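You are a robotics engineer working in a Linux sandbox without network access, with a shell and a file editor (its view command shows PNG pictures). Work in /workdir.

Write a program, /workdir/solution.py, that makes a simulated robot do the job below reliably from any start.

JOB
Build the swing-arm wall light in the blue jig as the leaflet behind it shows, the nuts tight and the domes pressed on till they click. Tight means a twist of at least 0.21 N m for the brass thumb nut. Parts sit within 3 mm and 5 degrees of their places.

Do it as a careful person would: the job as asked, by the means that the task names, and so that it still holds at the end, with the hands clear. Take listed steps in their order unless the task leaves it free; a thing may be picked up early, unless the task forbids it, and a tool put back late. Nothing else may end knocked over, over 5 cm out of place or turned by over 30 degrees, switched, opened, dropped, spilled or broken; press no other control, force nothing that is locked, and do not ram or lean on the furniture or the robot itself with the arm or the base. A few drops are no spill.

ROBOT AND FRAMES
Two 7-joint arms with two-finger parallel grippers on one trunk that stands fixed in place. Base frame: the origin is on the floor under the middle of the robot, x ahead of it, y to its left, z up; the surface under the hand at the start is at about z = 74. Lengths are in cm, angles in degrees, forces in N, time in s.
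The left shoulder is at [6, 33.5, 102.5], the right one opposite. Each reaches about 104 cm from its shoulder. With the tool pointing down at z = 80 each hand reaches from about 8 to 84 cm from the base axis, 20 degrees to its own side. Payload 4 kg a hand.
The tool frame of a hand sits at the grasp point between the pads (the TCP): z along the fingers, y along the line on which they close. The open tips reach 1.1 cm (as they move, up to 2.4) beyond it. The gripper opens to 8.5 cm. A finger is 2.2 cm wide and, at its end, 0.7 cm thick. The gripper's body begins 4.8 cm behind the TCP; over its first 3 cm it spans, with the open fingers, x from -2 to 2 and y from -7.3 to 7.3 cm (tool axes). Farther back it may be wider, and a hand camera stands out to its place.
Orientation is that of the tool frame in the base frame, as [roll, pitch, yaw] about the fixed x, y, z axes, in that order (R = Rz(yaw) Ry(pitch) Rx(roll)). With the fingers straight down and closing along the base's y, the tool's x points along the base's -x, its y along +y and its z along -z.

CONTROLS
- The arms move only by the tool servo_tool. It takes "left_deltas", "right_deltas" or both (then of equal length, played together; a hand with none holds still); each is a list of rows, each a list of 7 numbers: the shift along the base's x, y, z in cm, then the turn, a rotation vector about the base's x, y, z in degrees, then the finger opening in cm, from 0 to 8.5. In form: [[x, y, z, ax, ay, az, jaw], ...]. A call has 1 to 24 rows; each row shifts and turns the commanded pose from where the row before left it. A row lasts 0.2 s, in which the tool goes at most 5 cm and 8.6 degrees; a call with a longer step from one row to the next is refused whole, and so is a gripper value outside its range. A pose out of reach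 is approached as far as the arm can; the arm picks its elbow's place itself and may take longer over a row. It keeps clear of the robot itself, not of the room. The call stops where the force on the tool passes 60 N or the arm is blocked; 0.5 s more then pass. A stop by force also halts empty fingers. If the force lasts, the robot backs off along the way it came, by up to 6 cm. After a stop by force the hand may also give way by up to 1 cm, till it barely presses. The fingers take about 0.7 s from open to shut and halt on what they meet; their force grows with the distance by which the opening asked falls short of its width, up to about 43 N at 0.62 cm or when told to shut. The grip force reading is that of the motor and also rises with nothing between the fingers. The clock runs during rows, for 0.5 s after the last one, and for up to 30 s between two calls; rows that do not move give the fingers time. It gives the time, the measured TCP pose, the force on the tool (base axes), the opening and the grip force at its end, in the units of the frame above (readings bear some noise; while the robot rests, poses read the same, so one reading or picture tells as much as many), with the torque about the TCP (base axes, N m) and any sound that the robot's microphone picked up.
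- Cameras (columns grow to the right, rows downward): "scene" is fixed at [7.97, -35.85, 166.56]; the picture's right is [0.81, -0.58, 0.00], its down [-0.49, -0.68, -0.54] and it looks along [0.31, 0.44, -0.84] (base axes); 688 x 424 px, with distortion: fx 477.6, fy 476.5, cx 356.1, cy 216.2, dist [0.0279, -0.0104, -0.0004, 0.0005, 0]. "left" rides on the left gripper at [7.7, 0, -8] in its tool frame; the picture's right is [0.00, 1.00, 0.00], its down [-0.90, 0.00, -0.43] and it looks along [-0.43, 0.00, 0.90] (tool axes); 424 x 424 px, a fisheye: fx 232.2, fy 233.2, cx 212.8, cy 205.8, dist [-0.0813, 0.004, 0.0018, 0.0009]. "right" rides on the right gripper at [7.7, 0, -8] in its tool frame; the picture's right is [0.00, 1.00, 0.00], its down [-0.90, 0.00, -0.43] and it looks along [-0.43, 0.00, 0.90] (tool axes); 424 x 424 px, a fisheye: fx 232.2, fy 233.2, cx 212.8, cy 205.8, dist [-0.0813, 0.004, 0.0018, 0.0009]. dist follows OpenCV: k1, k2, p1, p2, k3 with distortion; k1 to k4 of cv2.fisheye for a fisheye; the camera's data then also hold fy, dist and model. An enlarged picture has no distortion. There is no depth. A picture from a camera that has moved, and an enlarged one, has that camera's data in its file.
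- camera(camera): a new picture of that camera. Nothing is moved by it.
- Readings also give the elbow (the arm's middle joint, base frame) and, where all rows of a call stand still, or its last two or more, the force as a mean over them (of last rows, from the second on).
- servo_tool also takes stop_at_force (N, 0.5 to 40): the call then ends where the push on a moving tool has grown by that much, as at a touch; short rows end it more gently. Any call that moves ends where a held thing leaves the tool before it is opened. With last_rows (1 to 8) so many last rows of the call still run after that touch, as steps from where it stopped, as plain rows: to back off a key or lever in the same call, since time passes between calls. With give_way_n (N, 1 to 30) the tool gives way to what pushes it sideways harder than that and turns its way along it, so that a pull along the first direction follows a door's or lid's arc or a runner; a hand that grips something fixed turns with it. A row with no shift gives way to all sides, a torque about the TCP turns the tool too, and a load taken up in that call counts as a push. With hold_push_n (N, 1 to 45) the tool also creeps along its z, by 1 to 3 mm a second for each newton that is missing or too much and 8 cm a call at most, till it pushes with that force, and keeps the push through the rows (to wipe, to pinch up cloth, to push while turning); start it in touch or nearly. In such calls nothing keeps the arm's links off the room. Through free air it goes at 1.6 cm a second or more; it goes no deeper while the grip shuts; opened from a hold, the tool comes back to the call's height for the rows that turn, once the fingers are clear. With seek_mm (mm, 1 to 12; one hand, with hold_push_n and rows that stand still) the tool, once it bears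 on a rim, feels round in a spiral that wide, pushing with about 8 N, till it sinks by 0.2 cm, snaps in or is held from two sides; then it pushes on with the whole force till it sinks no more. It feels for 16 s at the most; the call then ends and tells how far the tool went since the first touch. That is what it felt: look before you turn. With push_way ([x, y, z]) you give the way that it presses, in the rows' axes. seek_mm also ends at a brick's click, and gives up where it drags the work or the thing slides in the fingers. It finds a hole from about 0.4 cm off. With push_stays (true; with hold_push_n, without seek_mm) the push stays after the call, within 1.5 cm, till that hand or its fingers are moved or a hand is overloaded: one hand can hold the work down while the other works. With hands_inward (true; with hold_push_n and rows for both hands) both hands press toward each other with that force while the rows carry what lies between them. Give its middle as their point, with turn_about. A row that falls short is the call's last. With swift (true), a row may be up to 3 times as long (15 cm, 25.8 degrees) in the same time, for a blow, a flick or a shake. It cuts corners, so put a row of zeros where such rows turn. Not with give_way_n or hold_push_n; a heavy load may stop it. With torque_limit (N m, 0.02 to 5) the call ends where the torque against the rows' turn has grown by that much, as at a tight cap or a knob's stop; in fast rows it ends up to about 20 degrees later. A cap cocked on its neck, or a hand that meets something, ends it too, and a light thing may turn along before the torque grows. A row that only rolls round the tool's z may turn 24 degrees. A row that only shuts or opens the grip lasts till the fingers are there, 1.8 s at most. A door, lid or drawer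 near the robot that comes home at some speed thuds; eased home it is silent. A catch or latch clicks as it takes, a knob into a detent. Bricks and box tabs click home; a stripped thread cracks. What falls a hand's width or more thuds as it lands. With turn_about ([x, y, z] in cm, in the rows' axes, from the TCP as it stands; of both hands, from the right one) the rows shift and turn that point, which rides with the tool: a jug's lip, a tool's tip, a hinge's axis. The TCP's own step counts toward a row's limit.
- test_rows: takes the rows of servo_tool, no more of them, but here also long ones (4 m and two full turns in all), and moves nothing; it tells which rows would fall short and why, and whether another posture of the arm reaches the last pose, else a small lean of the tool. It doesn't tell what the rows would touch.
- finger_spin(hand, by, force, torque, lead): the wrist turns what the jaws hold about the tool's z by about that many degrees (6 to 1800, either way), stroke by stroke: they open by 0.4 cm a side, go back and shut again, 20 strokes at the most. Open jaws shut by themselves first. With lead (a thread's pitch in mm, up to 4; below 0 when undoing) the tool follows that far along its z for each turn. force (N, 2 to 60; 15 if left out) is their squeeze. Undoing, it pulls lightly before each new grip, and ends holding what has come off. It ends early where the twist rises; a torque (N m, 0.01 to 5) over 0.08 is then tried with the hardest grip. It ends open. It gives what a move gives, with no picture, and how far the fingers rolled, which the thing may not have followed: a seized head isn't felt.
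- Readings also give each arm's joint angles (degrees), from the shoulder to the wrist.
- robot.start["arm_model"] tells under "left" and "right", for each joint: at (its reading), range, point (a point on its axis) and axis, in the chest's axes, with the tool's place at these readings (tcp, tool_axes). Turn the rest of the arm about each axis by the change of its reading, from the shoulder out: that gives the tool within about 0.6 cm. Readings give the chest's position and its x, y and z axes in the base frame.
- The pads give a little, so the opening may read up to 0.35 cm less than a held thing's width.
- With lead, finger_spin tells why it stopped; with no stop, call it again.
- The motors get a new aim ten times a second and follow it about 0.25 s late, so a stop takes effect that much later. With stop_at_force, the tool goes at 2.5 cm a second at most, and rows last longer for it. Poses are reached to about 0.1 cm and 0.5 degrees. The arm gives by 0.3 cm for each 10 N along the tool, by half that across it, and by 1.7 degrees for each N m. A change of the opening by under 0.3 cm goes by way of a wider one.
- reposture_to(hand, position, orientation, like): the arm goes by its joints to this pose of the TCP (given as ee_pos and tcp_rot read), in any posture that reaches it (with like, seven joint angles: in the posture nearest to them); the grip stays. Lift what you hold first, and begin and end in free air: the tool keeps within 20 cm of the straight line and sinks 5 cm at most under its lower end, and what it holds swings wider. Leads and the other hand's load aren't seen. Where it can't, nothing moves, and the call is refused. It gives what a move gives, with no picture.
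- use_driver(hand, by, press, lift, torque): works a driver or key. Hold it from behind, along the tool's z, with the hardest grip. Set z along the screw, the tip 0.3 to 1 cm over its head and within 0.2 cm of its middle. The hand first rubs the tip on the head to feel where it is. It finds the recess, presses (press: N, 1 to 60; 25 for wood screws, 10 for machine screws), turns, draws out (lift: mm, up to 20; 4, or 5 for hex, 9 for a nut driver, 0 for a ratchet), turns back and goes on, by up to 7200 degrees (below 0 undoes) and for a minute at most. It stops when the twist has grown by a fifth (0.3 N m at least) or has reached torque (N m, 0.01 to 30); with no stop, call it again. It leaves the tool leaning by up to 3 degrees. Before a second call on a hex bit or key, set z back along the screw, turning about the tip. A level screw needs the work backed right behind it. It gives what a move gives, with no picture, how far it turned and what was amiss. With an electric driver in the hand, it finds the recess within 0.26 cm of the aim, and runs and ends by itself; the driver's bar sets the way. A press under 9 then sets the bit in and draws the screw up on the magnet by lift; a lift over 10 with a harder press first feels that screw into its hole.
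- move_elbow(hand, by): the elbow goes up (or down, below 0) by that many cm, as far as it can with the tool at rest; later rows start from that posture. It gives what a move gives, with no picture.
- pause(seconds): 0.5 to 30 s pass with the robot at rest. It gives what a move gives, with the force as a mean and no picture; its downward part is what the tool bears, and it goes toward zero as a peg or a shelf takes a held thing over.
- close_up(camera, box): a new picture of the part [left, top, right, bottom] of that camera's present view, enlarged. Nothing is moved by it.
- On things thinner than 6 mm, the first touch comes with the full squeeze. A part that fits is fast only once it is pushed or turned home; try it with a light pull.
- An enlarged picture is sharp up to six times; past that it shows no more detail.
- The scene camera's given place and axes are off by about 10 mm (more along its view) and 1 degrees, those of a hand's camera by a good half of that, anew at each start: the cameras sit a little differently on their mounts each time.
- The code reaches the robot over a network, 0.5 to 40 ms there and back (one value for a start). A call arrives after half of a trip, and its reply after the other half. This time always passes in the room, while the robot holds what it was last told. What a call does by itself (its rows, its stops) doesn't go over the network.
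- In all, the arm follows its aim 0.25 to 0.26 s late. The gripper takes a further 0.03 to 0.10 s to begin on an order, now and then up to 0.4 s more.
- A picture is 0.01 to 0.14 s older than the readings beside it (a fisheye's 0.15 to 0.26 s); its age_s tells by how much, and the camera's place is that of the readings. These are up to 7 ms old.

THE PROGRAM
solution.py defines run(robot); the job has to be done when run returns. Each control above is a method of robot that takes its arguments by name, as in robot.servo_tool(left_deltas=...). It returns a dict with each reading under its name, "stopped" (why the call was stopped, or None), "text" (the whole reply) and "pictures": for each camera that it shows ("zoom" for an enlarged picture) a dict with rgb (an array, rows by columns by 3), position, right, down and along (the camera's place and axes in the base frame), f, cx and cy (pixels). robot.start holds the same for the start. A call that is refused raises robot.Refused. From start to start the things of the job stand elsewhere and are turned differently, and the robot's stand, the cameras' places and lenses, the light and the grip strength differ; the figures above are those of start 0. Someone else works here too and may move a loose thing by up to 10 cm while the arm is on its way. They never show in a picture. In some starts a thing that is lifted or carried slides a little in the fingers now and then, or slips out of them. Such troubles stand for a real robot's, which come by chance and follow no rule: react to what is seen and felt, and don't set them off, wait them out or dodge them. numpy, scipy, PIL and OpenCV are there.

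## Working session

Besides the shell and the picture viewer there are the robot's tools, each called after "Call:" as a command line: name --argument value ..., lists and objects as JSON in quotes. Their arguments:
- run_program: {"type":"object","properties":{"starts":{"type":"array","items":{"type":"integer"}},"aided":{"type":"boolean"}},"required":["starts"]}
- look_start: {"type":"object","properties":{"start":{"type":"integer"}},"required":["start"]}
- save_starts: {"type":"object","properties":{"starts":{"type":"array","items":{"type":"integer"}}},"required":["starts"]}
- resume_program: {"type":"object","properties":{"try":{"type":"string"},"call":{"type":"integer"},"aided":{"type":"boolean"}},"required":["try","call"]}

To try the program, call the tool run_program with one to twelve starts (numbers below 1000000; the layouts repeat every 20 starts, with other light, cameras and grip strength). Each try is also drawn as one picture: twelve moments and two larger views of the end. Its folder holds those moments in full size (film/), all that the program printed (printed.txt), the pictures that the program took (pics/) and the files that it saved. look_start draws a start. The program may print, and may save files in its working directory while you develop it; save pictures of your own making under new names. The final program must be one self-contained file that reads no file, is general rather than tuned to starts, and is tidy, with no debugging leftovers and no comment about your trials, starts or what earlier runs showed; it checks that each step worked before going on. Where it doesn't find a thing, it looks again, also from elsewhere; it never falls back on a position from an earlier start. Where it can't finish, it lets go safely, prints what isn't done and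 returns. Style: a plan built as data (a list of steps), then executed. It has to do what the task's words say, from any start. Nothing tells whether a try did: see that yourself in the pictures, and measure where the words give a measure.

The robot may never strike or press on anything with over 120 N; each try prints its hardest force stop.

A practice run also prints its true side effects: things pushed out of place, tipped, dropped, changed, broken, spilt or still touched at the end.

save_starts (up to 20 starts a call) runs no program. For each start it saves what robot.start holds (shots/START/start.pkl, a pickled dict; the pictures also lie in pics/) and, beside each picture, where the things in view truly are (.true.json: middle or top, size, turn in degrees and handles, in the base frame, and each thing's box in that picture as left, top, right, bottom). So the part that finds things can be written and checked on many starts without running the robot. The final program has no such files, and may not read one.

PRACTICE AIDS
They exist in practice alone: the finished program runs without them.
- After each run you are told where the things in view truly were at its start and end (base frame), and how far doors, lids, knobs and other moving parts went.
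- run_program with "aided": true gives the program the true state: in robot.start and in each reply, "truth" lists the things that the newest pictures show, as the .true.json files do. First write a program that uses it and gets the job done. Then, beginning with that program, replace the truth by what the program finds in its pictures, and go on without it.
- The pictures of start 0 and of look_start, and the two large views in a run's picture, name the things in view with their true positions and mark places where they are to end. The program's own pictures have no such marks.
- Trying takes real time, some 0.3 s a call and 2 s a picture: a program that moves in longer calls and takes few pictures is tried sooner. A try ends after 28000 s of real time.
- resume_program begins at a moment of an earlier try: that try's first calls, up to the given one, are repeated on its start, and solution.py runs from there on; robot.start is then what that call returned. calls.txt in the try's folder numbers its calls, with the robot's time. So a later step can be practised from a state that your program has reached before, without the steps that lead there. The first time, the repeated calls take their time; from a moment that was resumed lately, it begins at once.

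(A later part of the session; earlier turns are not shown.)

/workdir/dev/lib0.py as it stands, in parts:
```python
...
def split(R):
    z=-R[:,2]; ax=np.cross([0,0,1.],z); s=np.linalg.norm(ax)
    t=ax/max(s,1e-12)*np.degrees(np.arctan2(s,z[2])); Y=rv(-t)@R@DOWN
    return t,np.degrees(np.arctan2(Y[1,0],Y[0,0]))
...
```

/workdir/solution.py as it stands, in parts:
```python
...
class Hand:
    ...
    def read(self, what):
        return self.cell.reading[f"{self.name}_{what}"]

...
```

```bash
cd /workdir && cat src/d_hand.py; cat build.py; cat dev/sub.py
```

```text
# ---------------------------------------------------------------- hands

DOWN = np.diag([-1.0, 1.0, -1.0])
CAMERA = pose((7.7, 0, -8), turn((0, -25.47, 0)) @ turn((0, 0, 90)))
WIDE_OPEN, CLEAR_HEIGHT = 8.5, 11.8


class Trouble(Exception):
    """Something did not go as planned."""


class OutOfReach(Trouble):
    """The arm came to the end of a joint's range, or too near to the robot itself."""


def tool_axes(yaw, lean=(0, 0, 0)):
    """Fingers down, turned by yaw about the vertical, then leaned by a level rotation vector."""
    return turn(lean) @ turn(yaw * Z) @ DOWN


def yaw_and_lean(axes):
    lean = turn_onto(-Z, axes[:, 2])
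    return heading((turn(-lean) @ axes @ DOWN)[:, 0]), lean


def lean_of(tool):
    return 180 - tilt(tool)


def tip_depth(opening):
    """How far the fingertips reach beyond the TCP."""
    return np.sqrt(5.71 ** 2 - (3.76 - (WIDE_OPEN - opening) / 2) ** 2) - 3.24


class Hand:
    def __init__(self, cell, name, side):
        self.cell, self.name, self.side = cell, name, side
        self.shoulder = np.array(cell.robot.start["arm_model"][name]["point"][1]) + cell.reading["chest position"]
        self.lens = cell.robot.start["pictures"][name]
        self.mount, self.wood = np.zeros(6), None
        self.jaw = WIDE_OPEN
        self.aim = self.tool
        self.load = self.site = self.hold = None

    def read(self, what):
        return self.cell.reading[f"{self.name}_{what}"]

    @property
    def tool(self):
        return pose(self.read("ee_pos"), Rotation.from_euler("xyz", self.read("tcp_rot"), degrees=True).as_matrix())

    def easy_yaw(self, place):
        """The yaw at which the last joint stands in the middle of its range."""
        return heading(place - self.shoulder) + 180 * self.side

    def wrist_turn(self, frame):
        return wrapped(yaw_and_lean(frame[:3, :3])[0] - self.easy_yaw(frame[:3, 3]))

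    def aimed_yaw(self):
        """The yaw of the aim, counted the way round that the last joint has gone."""
        guess = self.easy_yaw(self.aim[:3, 3]) - self.side * self.read("joint angles")[6]
        return guess + wrapped(yaw_and_lean(self.aim[:3, :3])[0] - guess)

    def may_reach(self, frame):
        """A quick test of reach and of the joints' ranges."""
        wrist = frame[:3, 3] - 30.95 * frame[:3, 2] - self.shoulder
        reach, level = norm(wrist), norm(wrist[:2])
        if not (26 < reach < 71.5 and level > 14 and wrist[0] > 8):
            return False
        rise = np.arctan2(wrist[2], level) - np.arccos((reach ** 2 + 31.4 ** 2 - 42.1 ** 2) / (2 * reach * 31.4))
        return angle_between(np.r_[unit(wrist[:2]) * np.cos(rise), np.sin(rise)], frame[:3, 2]) < 110

    @property
    def twisted(self):
        """Whether the shoulder stands the other way round, where its first joint soon comes to its end."""
        first, second = self.read("joint angles")[:2]
        return abs(first) > 90 or second < -15

    def poses_through(self, frames, stride, swing=8.4):
        """Poses along straight lines from the aim; the wrist turns the way round that its last joint allows."""
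        poses, yaw, lean = [self.aim], self.aimed_yaw(), yaw_and_lean(self.aim[:3, :3])[1]
        for frame in frames:
            new_yaw, new_lean = yaw_and_lean(frame[:3, :3])
            here, easy = poses[-1][:3, 3], self.easy_yaw(frame[:3, 3])
            new_yaw = yaw + wrapped(new_yaw - yaw)
            if abs(new_yaw - easy) > (180 if abs(new_yaw - yaw) > 20 else 200):
                new_yaw = easy + wrapped(new_yaw - easy)
            shift, spin, bend = frame[:3, 3] - here, new_yaw - yaw, new_lean - lean
            count = int(np.ceil(max(norm(shift) / stride, (abs(spin) + norm(bend)) / swing) - 1e-6))
            poses += [pose(here + k * shift, tool_axes(yaw + k * spin, lean + k * bend))
                      for k in np.linspace(0, 1, count + 1)[1:]]
            yaw, lean = new_yaw, new_lean
        return poses

    def rows_through(self, frames, stride, swing=8.4):
        poses = self.poses_through(frames, stride, swing)
        return [np.r_[b[:3, 3] - a[:3, 3], turn_vector(b[:3, :3] @ a[:3, :3].T), self.jaw].tolist()
                for a, b in zip(poses, poses[1:])]

    def can_go(self, *frames):
        rows = self.rows_through(frames, 50, 60)[:24]
        with contextlib.suppress(Trouble):
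            return "fall short" not in self.cell.call("test_rows", **{f"{self.name}_deltas": rows})["text"]
        return False

    def play(self, rows, **options):
        """Runs the rows; tells whether the force or torque that the options name ended them."""
        for first in range(0, len(rows), 24):
            batch = rows[first:first + 24]
            stop = self.cell.call("servo_tool", **{f"{self.name}_deltas": batch}, **options)["stopped"]
            for row in batch:
                self.aim = pose(self.aim[:3, 3] + row[:3], turn(row[3:6]) @ self.aim[:3, :3])
            shift, swing = self.error(self.aim)
            short = norm(shift) > 1.5 or norm(swing) > 4
            if stop or short:
                self.aim = self.tool
                dbg("   short:", self.name, shift, swing, self.read("joint angles"), notes(self.cell.reading)[:150])  #D
            if self.load is not None and (self.read("opening") < 0.3 or "left the tool" in str(stop)):
                kind, self.load = self.load.kind, None
                raise Trouble(f"the {kind} has slipped out of the fingers")
            if stop and not options:
                raise Trouble(stop)
            if stop or (short and "torque_limit" in options):
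                return True
            if short:
                raise OutOfReach(f"the {self.name} hand fell short")
        return False

    def error(self, frame):
        tool = self.tool
        return frame[:3, 3] - tool[:3, 3], turn_vector(frame[:3, :3] @ tool[:3, :3].T)

    def move(self, *frames, stride=4.8):
        self.play(self.rows_through(frames, stride))

    def travel(self, goal):
        """Up, across and down: the empty hand goes over all parts, a load just clears what stands on its way."""
        shift, swing = self.error(goal)
        if self.load is None and norm(shift[:2]) < 1.5 and norm(swing) < 8:
            self.move(goal)
            return
        poses = np.array(self.poses_through([goal], 4.2 if self.load is None else 2.5))
        heights, count = poses[:, 2, 3].copy(), np.arange(len(poses))
        if self.load is None:
            lowest = np.array([apply(frame, gripper(self.jaw).corners)[:, 2].min() for frame in poses])
            needed = heights + np.maximum(self.cell.jig[2, 3] + CLEAR_HEIGHT - lowest, 0)
        else:
            body = np.vstack([gripper(self.read("opening")).points, apply(self.hold, self.load.shape.points)])
            points = np.array([apply(frame, body) for frame in poses])
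            needed = heights + (self.cell.skyline(points) - points[..., 2]).max(1) + 1.5 + self.load.shape.radius / 4
            needed[[0, -1]] = np.maximum(needed, heights)[[0, -1]]
        poses[:, 2, 3] = (needed - 2.0 * np.abs(count - count[:, None])).max(1)
        frames, leaning = [*poses, goal], max(lean_of(self.aim), lean_of(goal)) > 35
        size = 4 if leaning else len(frames)
        for first in range(0, len(frames), size):
            self.move(*frames[first:first + size], stride=4.8 if self.load is None else 3.5)
            self.raise_elbow()

    def raise_elbow(self):
        """Keeps the elbow from swinging out and down, where it could meet the furniture."""
        _, aside, up = self.read("elbow") - self.shoulder
        if aside * self.side > 15 and up < 22:
            with contextlib.suppress(Trouble):
                self.cell.call("move_elbow", hand=self.name, by=15)
            dbg("   elbow", self.name, aside, up, "->", self.read("elbow") - self.shoulder)  #D

    def unwind(self, frame):
        """Goes to that pose by the joints, into the usual posture with the elbow up."""
        like = [-self.side * heading(frame[:3, 3] - self.shoulder), 20, 0, 90, 0, 70, -self.side * self.wrist_turn(frame)]
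        angles = Rotation.from_matrix(frame[:3, :3]).as_euler("xyz", degrees=True)
        self.cell.call("reposture_to", hand=self.name, position=frame[:3, 3].tolist(), orientation=angles.tolist(),
                       like=[float(angle) for angle in like])
        self.aim = self.tool

    def settle(self, frame, within=0.06, heights=(0,)):
        """Goes to a pose close by, through these heights over it; each step takes out the error left by the last."""
        self.move(shifted(frame, heights[0] * Z), stride=2.0)
        for height in (*heights[1:], 0, 0, 0):
            shift, swing = self.error(shifted(frame, height * Z))
            if norm(shift * [1, 1, 0.4]) < within and norm(swing) < 0.5:
                break
            shift *= [0.7, 0.7, 1.0 if shift[2] < -0.15 else 0.7]
            self.move(pose(self.aim[:3, 3] + shift, turn(0.7 * swing) @ self.aim[:3, :3]))
        dbg("   settled", *self.error(frame))  #D

    def feel(self, way, distance, force, stride=0.3):
        """Goes that far, the last bit slowly, or till it meets something; tells how far it got."""
        start = self.tool[:3, 3]
        slow = min(distance, 0.9)
        count = int(np.ceil((distance - slow) / stride))
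        steps = [(distance - slow) / max(count, 1)] * count + [slow / 6] * 6
        self.play([[*(step * way), 0, 0, 0, self.jaw] for step in steps], stop_at_force=force)
        return (self.tool[:3, 3] - start) @ way

    def roll(self, to, **options):
        """Turns the upright tool till the wrist's turn is that angle; tells whether a torque stopped it."""
        by = self.easy_yaw(self.aim[:3, 3]) + to - self.aimed_yaw()
        count = int(np.ceil(abs(by) / 23.9))
        return self.play([[0, 0, 0, *(-by / count * self.aim[:3, 2]), self.jaw] for _ in range(count)], **options)

    def set_jaw(self, opening):
        self.jaw = float(np.clip(opening, 0, WIDE_OPEN))
        self.play([[0, 0, 0, 0, 0, 0, self.jaw]])

    def viewpoint(self, point, distance, wrist=0.0, lean=(0, 0, 0), off=15.0):
        """The tool's pose with the camera that far from the point, which lies off degrees from the fingers' line."""
        axes = tool_axes(self.easy_yaw(point) + wrist, lean)
        return pose(point - axes @ (CAMERA[:3, 3] + distance * turn(-off * Y)[:, 2]), axes)

    def look_from(self, frame, points=None, margin=1.0):
        """A view from that pose, or from as near to it as the arm comes."""
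        self.jaw = WIDE_OPEN
        with contextlib.suppress(OutOfReach):
            self.travel(frame)
        return self.picture(points, margin)

    def picture(self, points=None, margin=1.0):
        """A new view, enlarged so that it just holds the points; the whole picture if none are given."""
        self.cell.call("pause", seconds=0.5)
        if points is None:
            shot = self.cell.call("camera", camera=self.name)["pictures"][self.name]
        else:
            whole = View(self.lens, self)
            whole.given = self.tool @ CAMERA
            pixels = whole.project(points)
            pad = margin * whole.scale(np.mean(points, axis=0))
            low, high = np.maximum(pixels.min(0) - pad, 8), np.minimum(pixels.max(0) + pad, whole.size - 8)
            if (high - low).min() < 8:
                return self.picture()
            half = max((high - low).max() / 2, 34)
            middle = np.clip((low + high) / 2, half, whole.size - half)
            window = [int(round(value)) for value in (*(middle - half), *(middle + half))]
            shot = self.cell.call("close_up", camera=self.name, box=window)["pictures"]["zoom"]
        view = View(shot, self)
        view.tool = pose(self.tool[:3, 3], view.given[:3, :3] @ CAMERA[:3, :3].T)
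        view.given = view.tool @ CAMERA
        view.blockers = [(gripper(self.read("opening")), view.tool)]
        keep_view(self, view, shot)  #D
        return view


@functools.lru_cache(maxsize=None)
def gripper_at(tenths):
    half, tip = tenths / 20, tip_depth(tenths / 10)
    solids = [box((-2, 2), (-3.8, 3.8), (-7.8, -4.8)), box((-3.8, 3.8), (-3.8, 3.8), (-16, -7.8)),
              box((-4.6, 4.6), (-4.6, 4.6), (-35, -16)), box((3.8, 10.5), (-2.5, 2.5), (-13, -8.3))]
    for side in (-1, 1):
        solids.append(box((-1.1, 1.1), (side * half, side * (half + 0.75)), (tip - 3.8, tip)))
        solids.append(np.array([(x * wide, side * y, z) for x in (-1, 1) for wide, y, z in (
            (1.1, half + 0.75, tip - 1.0), (1.4, half + 2.4, tip - 4.2), (2.0, half + 3.1, tip - 6.5),
            (2.0, min(half + 4.5, 7.3), -7.8), (2.0, 1.0, -7.8), (2.0, max(half - 1.6, 0.3), tip - 6.0),
            (1.4, half, tip - 3.8))]))
    return Shape([(BLACK, solid) for solid in solids], spacing=0.6)


def gripper(opening):
    return gripper_at(int(round(10 * np.clip(opening, 0, WIDE_OPEN))))
import sys,glob,re,pickle
import numpy as np
# build.py [final|lib] [extra.py] [RUN:CALL]
args=sys.argv[1:]; final='final' in args; extra=[a for a in args if a.endswith('.py')]
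s=''.join(open(f).read() for f in sorted(glob.glob('/workdir/src/*.py')))
if final:
    s=''.join(l for l in s.splitlines(True) if not l.rstrip().endswith('#D'))
else:
    s+=''.join('\n\n'+open(f).read() for f in extra)
    for a in args:
        if ':' in a:
            run,call=a.split(':'); f=open(glob.glob('/workdir/runs/'+run+'*')[0]+'/states.pkl','rb'); S={}
            try:
                while 1: c,st=pickle.load(f); S[c]=st
            except EOFError: pass
            print('states',[(c,len(st['placed'])) for c,st in S.items()])
            np.set_printoptions(precision=10)
            s+='\nfrom numpy import array\nRESUME = '+repr((int(call),S[int(call)]))+'\n'
    s+=open('/workdir/dev/devtools.py').read()
compile(s,'solution.py','exec')
open('/workdir/solution.py' if 'lib' not in args else '/workdir/dev/lib.py','w').write(s)
def sub(f,a,b,n=1):
    f='/workdir/src/'+[x for x in __import__('os').listdir('/workdir/src') if x.startswith(f)][0] if len(f)==1 else f
    s=open(f).read(); assert a in s,(f,a); open(f,'w').write(s.replace(a,b) if n==0 else s.replace(a,b,n))
def between(f,a,b,new):
    f='/workdir/src/'+[x for x in __import__('os').listdir('/workdir/src') if x.startswith(f)][0] if len(f)==1 else f
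    s=open(f).read(); i=s.index(a); j=s.index(b,i+1) if b else len(s); open(f,'w').write(s[:i]+new+s[j:])
```

```bash
cd /workdir && python3 build.py final && wc -l solution.py && (python3 -m pyflakes solution.py 2>&1 | head; python3 -m flake8 --version 2>&1 | head -1); awk 'length>120 {print NR": "length}' solution.py; grep -n -E "dbg|keep_|save_state|_time|notes\(|check_survey" solution.py; cat dev/devtools.py; cat dev/off.py; cat dev/g2.py; cat dev/r3.py; nproc
```

```text
1769 solution.py
python3.13: No module named pyflakes
python3.13: No module named flake8
561: 122
807: 122
1250: 122
1253: 121
1291: 121
1705: 121


# ---- development only
import pickle, os, sys, time as _time
_LOG = [None]
np.set_printoptions(precision=2, suppress=True, linewidth=220)
_T0 = _time.time(); _VIEWS = [0]; _CELL = [None]
def dbg(*a):
    t = _CELL[0].reading.get("time") if _CELL[0] else 0
    n = getattr(_CELL[0].robot, "count", 0) if _CELL[0] else 0
    print("[%d %.0fs]" % (n, t), *[("%.3f" % x if isinstance(x, (float, np.floating)) else x) for x in a], flush=True, file=_LOG[0] or sys.stdout)
def notes(reply):
    skip = ("time", "left_", "right_", "chest", "left joints", "right joints")
    return " | ".join(l for l in reply["text"].split("\n") if not l.startswith(skip))
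def keep_view(hand, view, shot):
    _VIEWS[0] += 1; view.number = _VIEWS[0]; view.side = hand.name
    if getattr(hand.cell.robot, "live", False):
        d = {k: v for k, v in shot.items() if k != "rgb"}
        d.update(tool=view.tool, opening=hand.read("opening"), hand=hand.name, mount=hand.mount.copy(), wood=hand.wood, call=hand.cell.robot.count, jig=hand.cell.jig, jpg=cv2.imencode(".png", shot["rgb"])[1])
        os.makedirs("v", exist_ok=True); pickle.dump(d, open("v/%03d.pkl" % view.number, "wb"))
class Recorder:
    live = True
    def __init__(self, robot):
        self.real, self.start, self.Refused, self.count, self.last_text, self.truths = robot, robot.start, robot.Refused, 0, '', []
        self.log = open("calls.pkl", "wb"); pickle.dump(robot.start, self.log)
    def __getattr__(self, name):
        def call(**kw):
            self.count += 1
            r = getattr(self.real, name)(**kw)
            self.last_text = r['text']
            if name in ('close_up', 'camera') and 'truth' in r: self.truths.append(r['truth'])
            pickle.dump((name, kw, {k: v for k, v in r.items() if k != "pictures"}), self.log); self.log.flush()
            return r
        return call
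_init = Cell.__init__
def _cell_init(self, robot):
    _init(self, robot); _CELL[0] = self
Cell.__init__ = _cell_init
def keep_fit(view, kind, frame):
    if getattr(view.hand, "cell", None) and getattr(view.hand.cell.robot, "live", False):
        pickle.dump((view.number, kind, frame), open("fits.pkl", "ab"))
_SHORT = {'short twin-rod arm':'arm','black wall bracket':'bracket','black lamp head':'lamp','flat-sided brass pivot':'pivot','red friction washer':'washer','brass thumb nut':'nut','brass dome':'dome'}
def check_survey(cell):
    T = {}
    for truth in getattr(cell.robot, "truths", [])[-8:]:
        for t in (truth["things"] if isinstance(truth, dict) else truth):
            if t["name"] in _SHORT: T[_SHORT[t["name"]], tuple(np.round(t["centre"], 1))] = t
    if not T: return
    out = []
    for p in cell.loose:
        e = min((p.middle - np.array(c) for k, c in T if k == p.kind), key=norm, default=np.full(3, 99.))
        if norm(e) > 0.4: out.append("%s off %s q%.2f;" % (p.kind, e.round(1), p.quality))
    for k, c in T:
        if not any(p.kind == k and norm(p.middle[:2] - c[:2]) < 1.5 for p in [*cell.loose, *cell.placed.values()]): out.append("UNSEEN %s %s size %s;" % (k, np.array(c), T[k, c].get("size")))
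    dbg("   vs truth:", *out)
def state_of(cell):
    P = lambda p: p and (p.kind, p.frame.tolist(), float(p.quality), bool(p.fast))
    return dict(jig=cell.jig.tolist(), loose=[P(p) for p in cell.loose], placed=[(tuple(s), P(p)) for s, p in cell.placed.items()],
                hands=[dict(mount=h.mount.tolist(), wood=h.wood.tolist(), jaw=h.jaw, aim=h.aim.tolist(), load=P(h.load), hold=None if h.hold is None else h.hold.tolist(), shoulder=h.shoulder.tolist(), lens={k: v for k, v in h.lens.items() if k != "rgb"}) for h in cell.hands])
def save_state(cell):
    if getattr(cell.robot, "live", False):
        pickle.dump((cell.robot.count, state_of(cell)), open("states.pkl", "ab"))
def restore(robot, st):
    cell = Cell.__new__(Cell); _CELL[0] = cell
    cell.robot, cell.reading = robot, dict(robot.start)
    def P(p):
        if not p: return None
        q = Part(p[0], np.array(p[1]), p[2]); q.fast = p[3]; return q
    cell.clicks, cell.setbacks = 0, []
    cell.jig = np.array(st["jig"]); cell.loose = [P(p) for p in st["loose"]]; cell.placed = {next(o for o in SLOTS if tuple(o[:2]) == tuple(s[:2])): P(p) for s, p in st["placed"]}
    cell.hands = []
    for d, name, side in zip(st["hands"], ("left", "right"), (1, -1)):
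        h = Hand.__new__(Hand); h.cell, h.name, h.side = cell, name, side
        for k in ("mount", "wood", "aim", "shoulder"): setattr(h, k, np.array(d[k]))
        h.jaw, h.load, h.hold = d["jaw"], P(d["load"]), d["hold"] and np.array(d["hold"])
        h.site = h.load and SITES[h.load.kind]; h.lens = dict(d["lens"], rgb=np.zeros((424, 424, 3), np.uint8)); cell.hands.append(h)
    if "time" not in cell.reading: cell.reading = robot.real.pause(seconds=0.5); robot.count += 1
    for k, v in st.get("extra", {}).items(): setattr(cell, k, v)
    return cell
if "run" in globals():
    _run = run
    def run(robot):
        rec = Recorder(robot); _LOG[0] = open("log.txt", "w")
        if "RESUME" in globals():
            rec.count = RESUME[0]; _VIEWS[0] = 500
            globals().get("resumed", work)(restore(rec, RESUME[1]))
        else:
            _run(rec)
        print("real time %.0f s, cpu %.0f s, %d views" % (_time.time() - _T0, _time.process_time(), _VIEWS[0]))
import sys,glob,json,types
exec(open('/workdir/dev/lib.py').read())
def loadv(f,hands=None):
    d=pickle.load(open(f,'rb')); d['rgb']=cv2.imdecode(d['jpg'],1)
    h=types.SimpleNamespace(mount=d['mount'],wood=d.get('wood'),name=d['hand']) if hands is None else hands[d['hand']]
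    v=View(d,h); v.tool=d['tool']; v.given=v.tool@CAMERA; v.blockers=[(gripper(d['opening']),v.tool)]; v.d=d; v.side=d['hand']; v.name=f; v.number=int(f[-7:-4]); return v
def draw(v,items,k=1,label=None,cols=None):
    im=cv2.resize((255*(v.rgb[:,:,::-1]/255.)**0.8).astype(np.uint8),None,fx=k,fy=k,interpolation=cv2.INTER_CUBIC if k>=1 else cv2.INTER_AREA)
    for n,(s,T) in enumerate(items):
        i=s.edges_seen_from(apply(inverse(T),v.eye))
        for q in v.project(apply(T,s.points[i])):
            if abs(q).max()<5000: cv2.circle(im,tuple(int(x) for x in np.round(((q+.5)*k-.5)*16)),int(9*max(k,1)),(cols[n] if cols else (0,255,0)),-1,cv2.LINE_AA,4)
    cv2.putText(im,label or str(v.number),(3,14),0,.45,(0,0,255),1)
    return im
def sheet(ims,cols,name='v'):
    ims=list(ims)
    while len(ims)%cols: ims.append(ims[0]*0)
    cv2.imwrite('/workdir/view/%s.png'%name,np.vstack([np.hstack(ims[i:i+cols]) for i in range(0,len(ims),cols)]))
def calls(run):
    f=open(run+'/calls.pkl','rb'); out=[]
    try:
        while 1: out.append(pickle.load(f))
    except EOFError: return out
SHORT={'short twin-rod arm':'arm','black wall bracket':'bracket','black lamp head':'lamp','flat-sided brass pivot':'pivot','red friction washer':'washer','brass thumb nut':'nut','brass dome':'dome'}
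def start_truth(run):
    s=int(run.rstrip('/').split('start')[1])%20; T={}
    for c in ('scene','left','right'):
        for t in json.load(open(f'/workdir/shots/{s}/pics/000_{c}.true.json'))['things']: T[(SHORT[t['name']],tuple(t['centre']))]=t
    return T
def true_jig(run):
    w=max((k[1] for k in start_truth(run) if k[0]=='washer'),key=lambda c:c[1]); return pose([w[0]+19.5,w[1]-18.5,75.2])
def setwood(vs,jig):
    g=apply(jig,[(x,y,0) for x in np.arange(-22,9,1.) for y in np.arange(-39,40,1.) if not(-9.5<x and abs(y)<22)])
    for side in('left','right'):
        c=[]
        for v in vs:
            if v.side==side:
                q=v.project(g); q=q[v.inside(q)].round().astype(int); c.append(v.rgb[q[:,1],q[:,0]])
        for v in vs:
            if v.side==side: v.hand.wood=np.median(np.vstack(c),0)
def fits(run):
    F=[];f=open(run+'/fits.pkl','rb')
    try:
        while 1: F.append(pickle.load(f))
    except EOFError: return F
exec(open('/workdir/dev/off.py').read())
rng=np.random.default_rng(int(sys.argv[2]))
run_=sys.argv[1]
CASES=[('pivot',lambda:turn(105*Y)@turn(rng.choice([0,90])*Z)),('washer',lambda:np.eye(3)),('nut',lambda:turn(90*Y)),('dome',lambda:turn(180*Y)),
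 ('bracket',lambda:turn(-4*Y)@turn(90*X)),('bracket',lambda:turn(90*Y)),('lamp',lambda:turn(-4*Y)@turn(90*X)),('lamp',lambda:turn(90*Y)),('arm',lambda:np.eye(3))]
for kind,ax in CASES:
  if sys.argv[3:] and kind not in sys.argv[3:]: continue
  for rep in range(4):
    cell=Cell(types.SimpleNamespace(start=calls(run_)[0]))
    cell.jig,L=pickle.load(open('/tmp/sv_'+run_.split('/')[-1],'rb')); cell.loose=[Part(*p) for p in L]
    slots=[s for s in SLOTS if s.kind==kind]; slot=slots[-1]
    for s in SLOTS[:SLOTS.index(slot)]:
        p=next(p for p in cell.loose if p.kind==s.kind); cell.loose.remove(p); p.frame=seats(cell,s)[0]; cell.placed[s]=p
    p=next(p for p in cell.loose if p.kind==kind)
    for _ in range(500):
        R=turn(rng.uniform(0,360)*Z)@ax(); spot=np.array([[rng.uniform(-24,10),rng.uniform(-42,42),0]])
        c=(p.shape.points-p.shape.middle)@R.T; g=cell.ground(spot+c*[1,1,0])
        if np.ptp(g[:,2])>0.01: continue
        p.frame=pose(cell.ground(spot)[0]-c[:,2].min()*Z,R)@pose(-p.shape.middle)
        if min(s.gap(apply(inverse(f),apply(p.frame,p.shape.points)+0.1*Z)).min() for s,f in cell.things(p))>0: break
    out='%s %s tilt %.0f:'%(kind,spot[0,:2].round(0),tilt(p.frame)); t=_time.time()
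    for k in range(4):
        try: c,direct=next_move(cell,slot)
        except Trouble: out+=' NONE'; break
        tool=c.part.frame@c.grip; t2=c.target@c.grip
        out+=' [%s %s w%.1f lean %.0f>%.0f tilt %.0f]'%('direct' if direct else 'relay',c.hand.name[0],c.site.width,lean_of(tool),lean_of(t2),tilt(c.target))
        if direct: break
        f=c.target
        if tilt(f)<50+abs(SLOPES.get(kind,0)):
            R=turn(heading(f[:3,0])*Z)@turn(SLOPES.get(kind,0)*Y); m=apply(f,p.shape.middle); cc=(p.shape.corners-p.shape.middle)@R.T
            f=pose(cell.ground(apply(inverse(cell.jig),[m])*[1,1,0])[0]-cc[:,2].min()*Z,R)@pose(-p.shape.middle)
        p.frame=f
    print(out,'%.0fs'%(_time.time()-t),flush=True)
exec(open('/workdir/dev/off.py').read())
for run_ in sys.argv[1:]:
    cell=Cell(types.SimpleNamespace(start=calls(run_)[0]))
    vs=[loadv(f) for f in sorted(glob.glob(run_+'/v/*.pkl'))[10:18]]
    if len(vs)<8: print(run_,'no survey'); continue
    cell.jig=vs[0].d['jig']; setwood(vs,cell.jig); t=_time.time()
    it=iter([vs,[]]); cell.look_over=lambda *a: next(it)
    _LOG[0]=open('/dev/null','w')
    cell.survey()
    T=start_truth(run_); out=[]
    for p in cell.loose:
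        e=min((p.middle-np.array(c) for k,c in T if k==p.kind),key=norm)
        if norm(e)>0.35 or p.quality<0.65: out.append('%s %s q%.2f'%(p.kind,e.round(1),p.quality))
    print(run_,len(cell.loose),'%.0fs'%(_time.time()-t),out,flush=True)
    pickle.dump((cell.jig,[(p.kind,p.frame,p.quality) for p in cell.loose]),open('/tmp/sv_'+run_.split('/')[-1],'wb'))
2
```

```bash
cd /workdir && cat > dev/lint.py <<'E'
import ast,builtins,sys,re,collections
src=open('/workdir/solution.py').read(); t=ast.parse(src)
stored=set(); loaded=collections.Counter(); attrs=collections.Counter()
for n in ast.walk(t):
    if isinstance(n,ast.Name):
        if isinstance(n.ctx,ast.Store): stored.add(n.id)
        else: loaded[n.id]+=1
    elif isinstance(n,(ast.FunctionDef,ast.ClassDef)): stored.add(n.name)
    elif isinstance(n,ast.arg): stored.add(n.arg)
    elif isinstance(n,ast.alias): stored.add((n.asname or n.name).split('.')[0])
    elif isinstance(n,ast.ExceptHandler) and n.name: stored.add(n.name)
    elif isinstance(n,ast.Attribute) and isinstance(n.ctx,ast.Load): attrs[n.attr]+=1
print('undefined',[n for n in loaded if n not in stored and not hasattr(builtins,n)])
print('unused',[n for n in stored if not loaded[n] and not attrs[n] and n not in('_','run','__init__')])
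for f in ast.walk(t):
    if isinstance(f,ast.FunctionDef):
        s={n.id for n in ast.walk(f) if isinstance(n,ast.Name) and isinstance(n.ctx,ast.Store)}|{a.arg for a in f.args.args}
        l={n.id for n in ast.walk(f) if isinstance(n,ast.Name) and isinstance(n.ctx,ast.Load)}
        if s-l-{'_','self'}: print('unused local',f.name,s-l-{'_','self'})
print('long',[(i+1,len(l)) for i,l in enumerate(src.split('\n')) if len(l)>120])
E
python3 dev/lint.py
```

```text
undefined []
unused []
long [(561, 122), (807, 122), (1250, 122), (1253, 121), (1291, 121), (1705, 121)]
```

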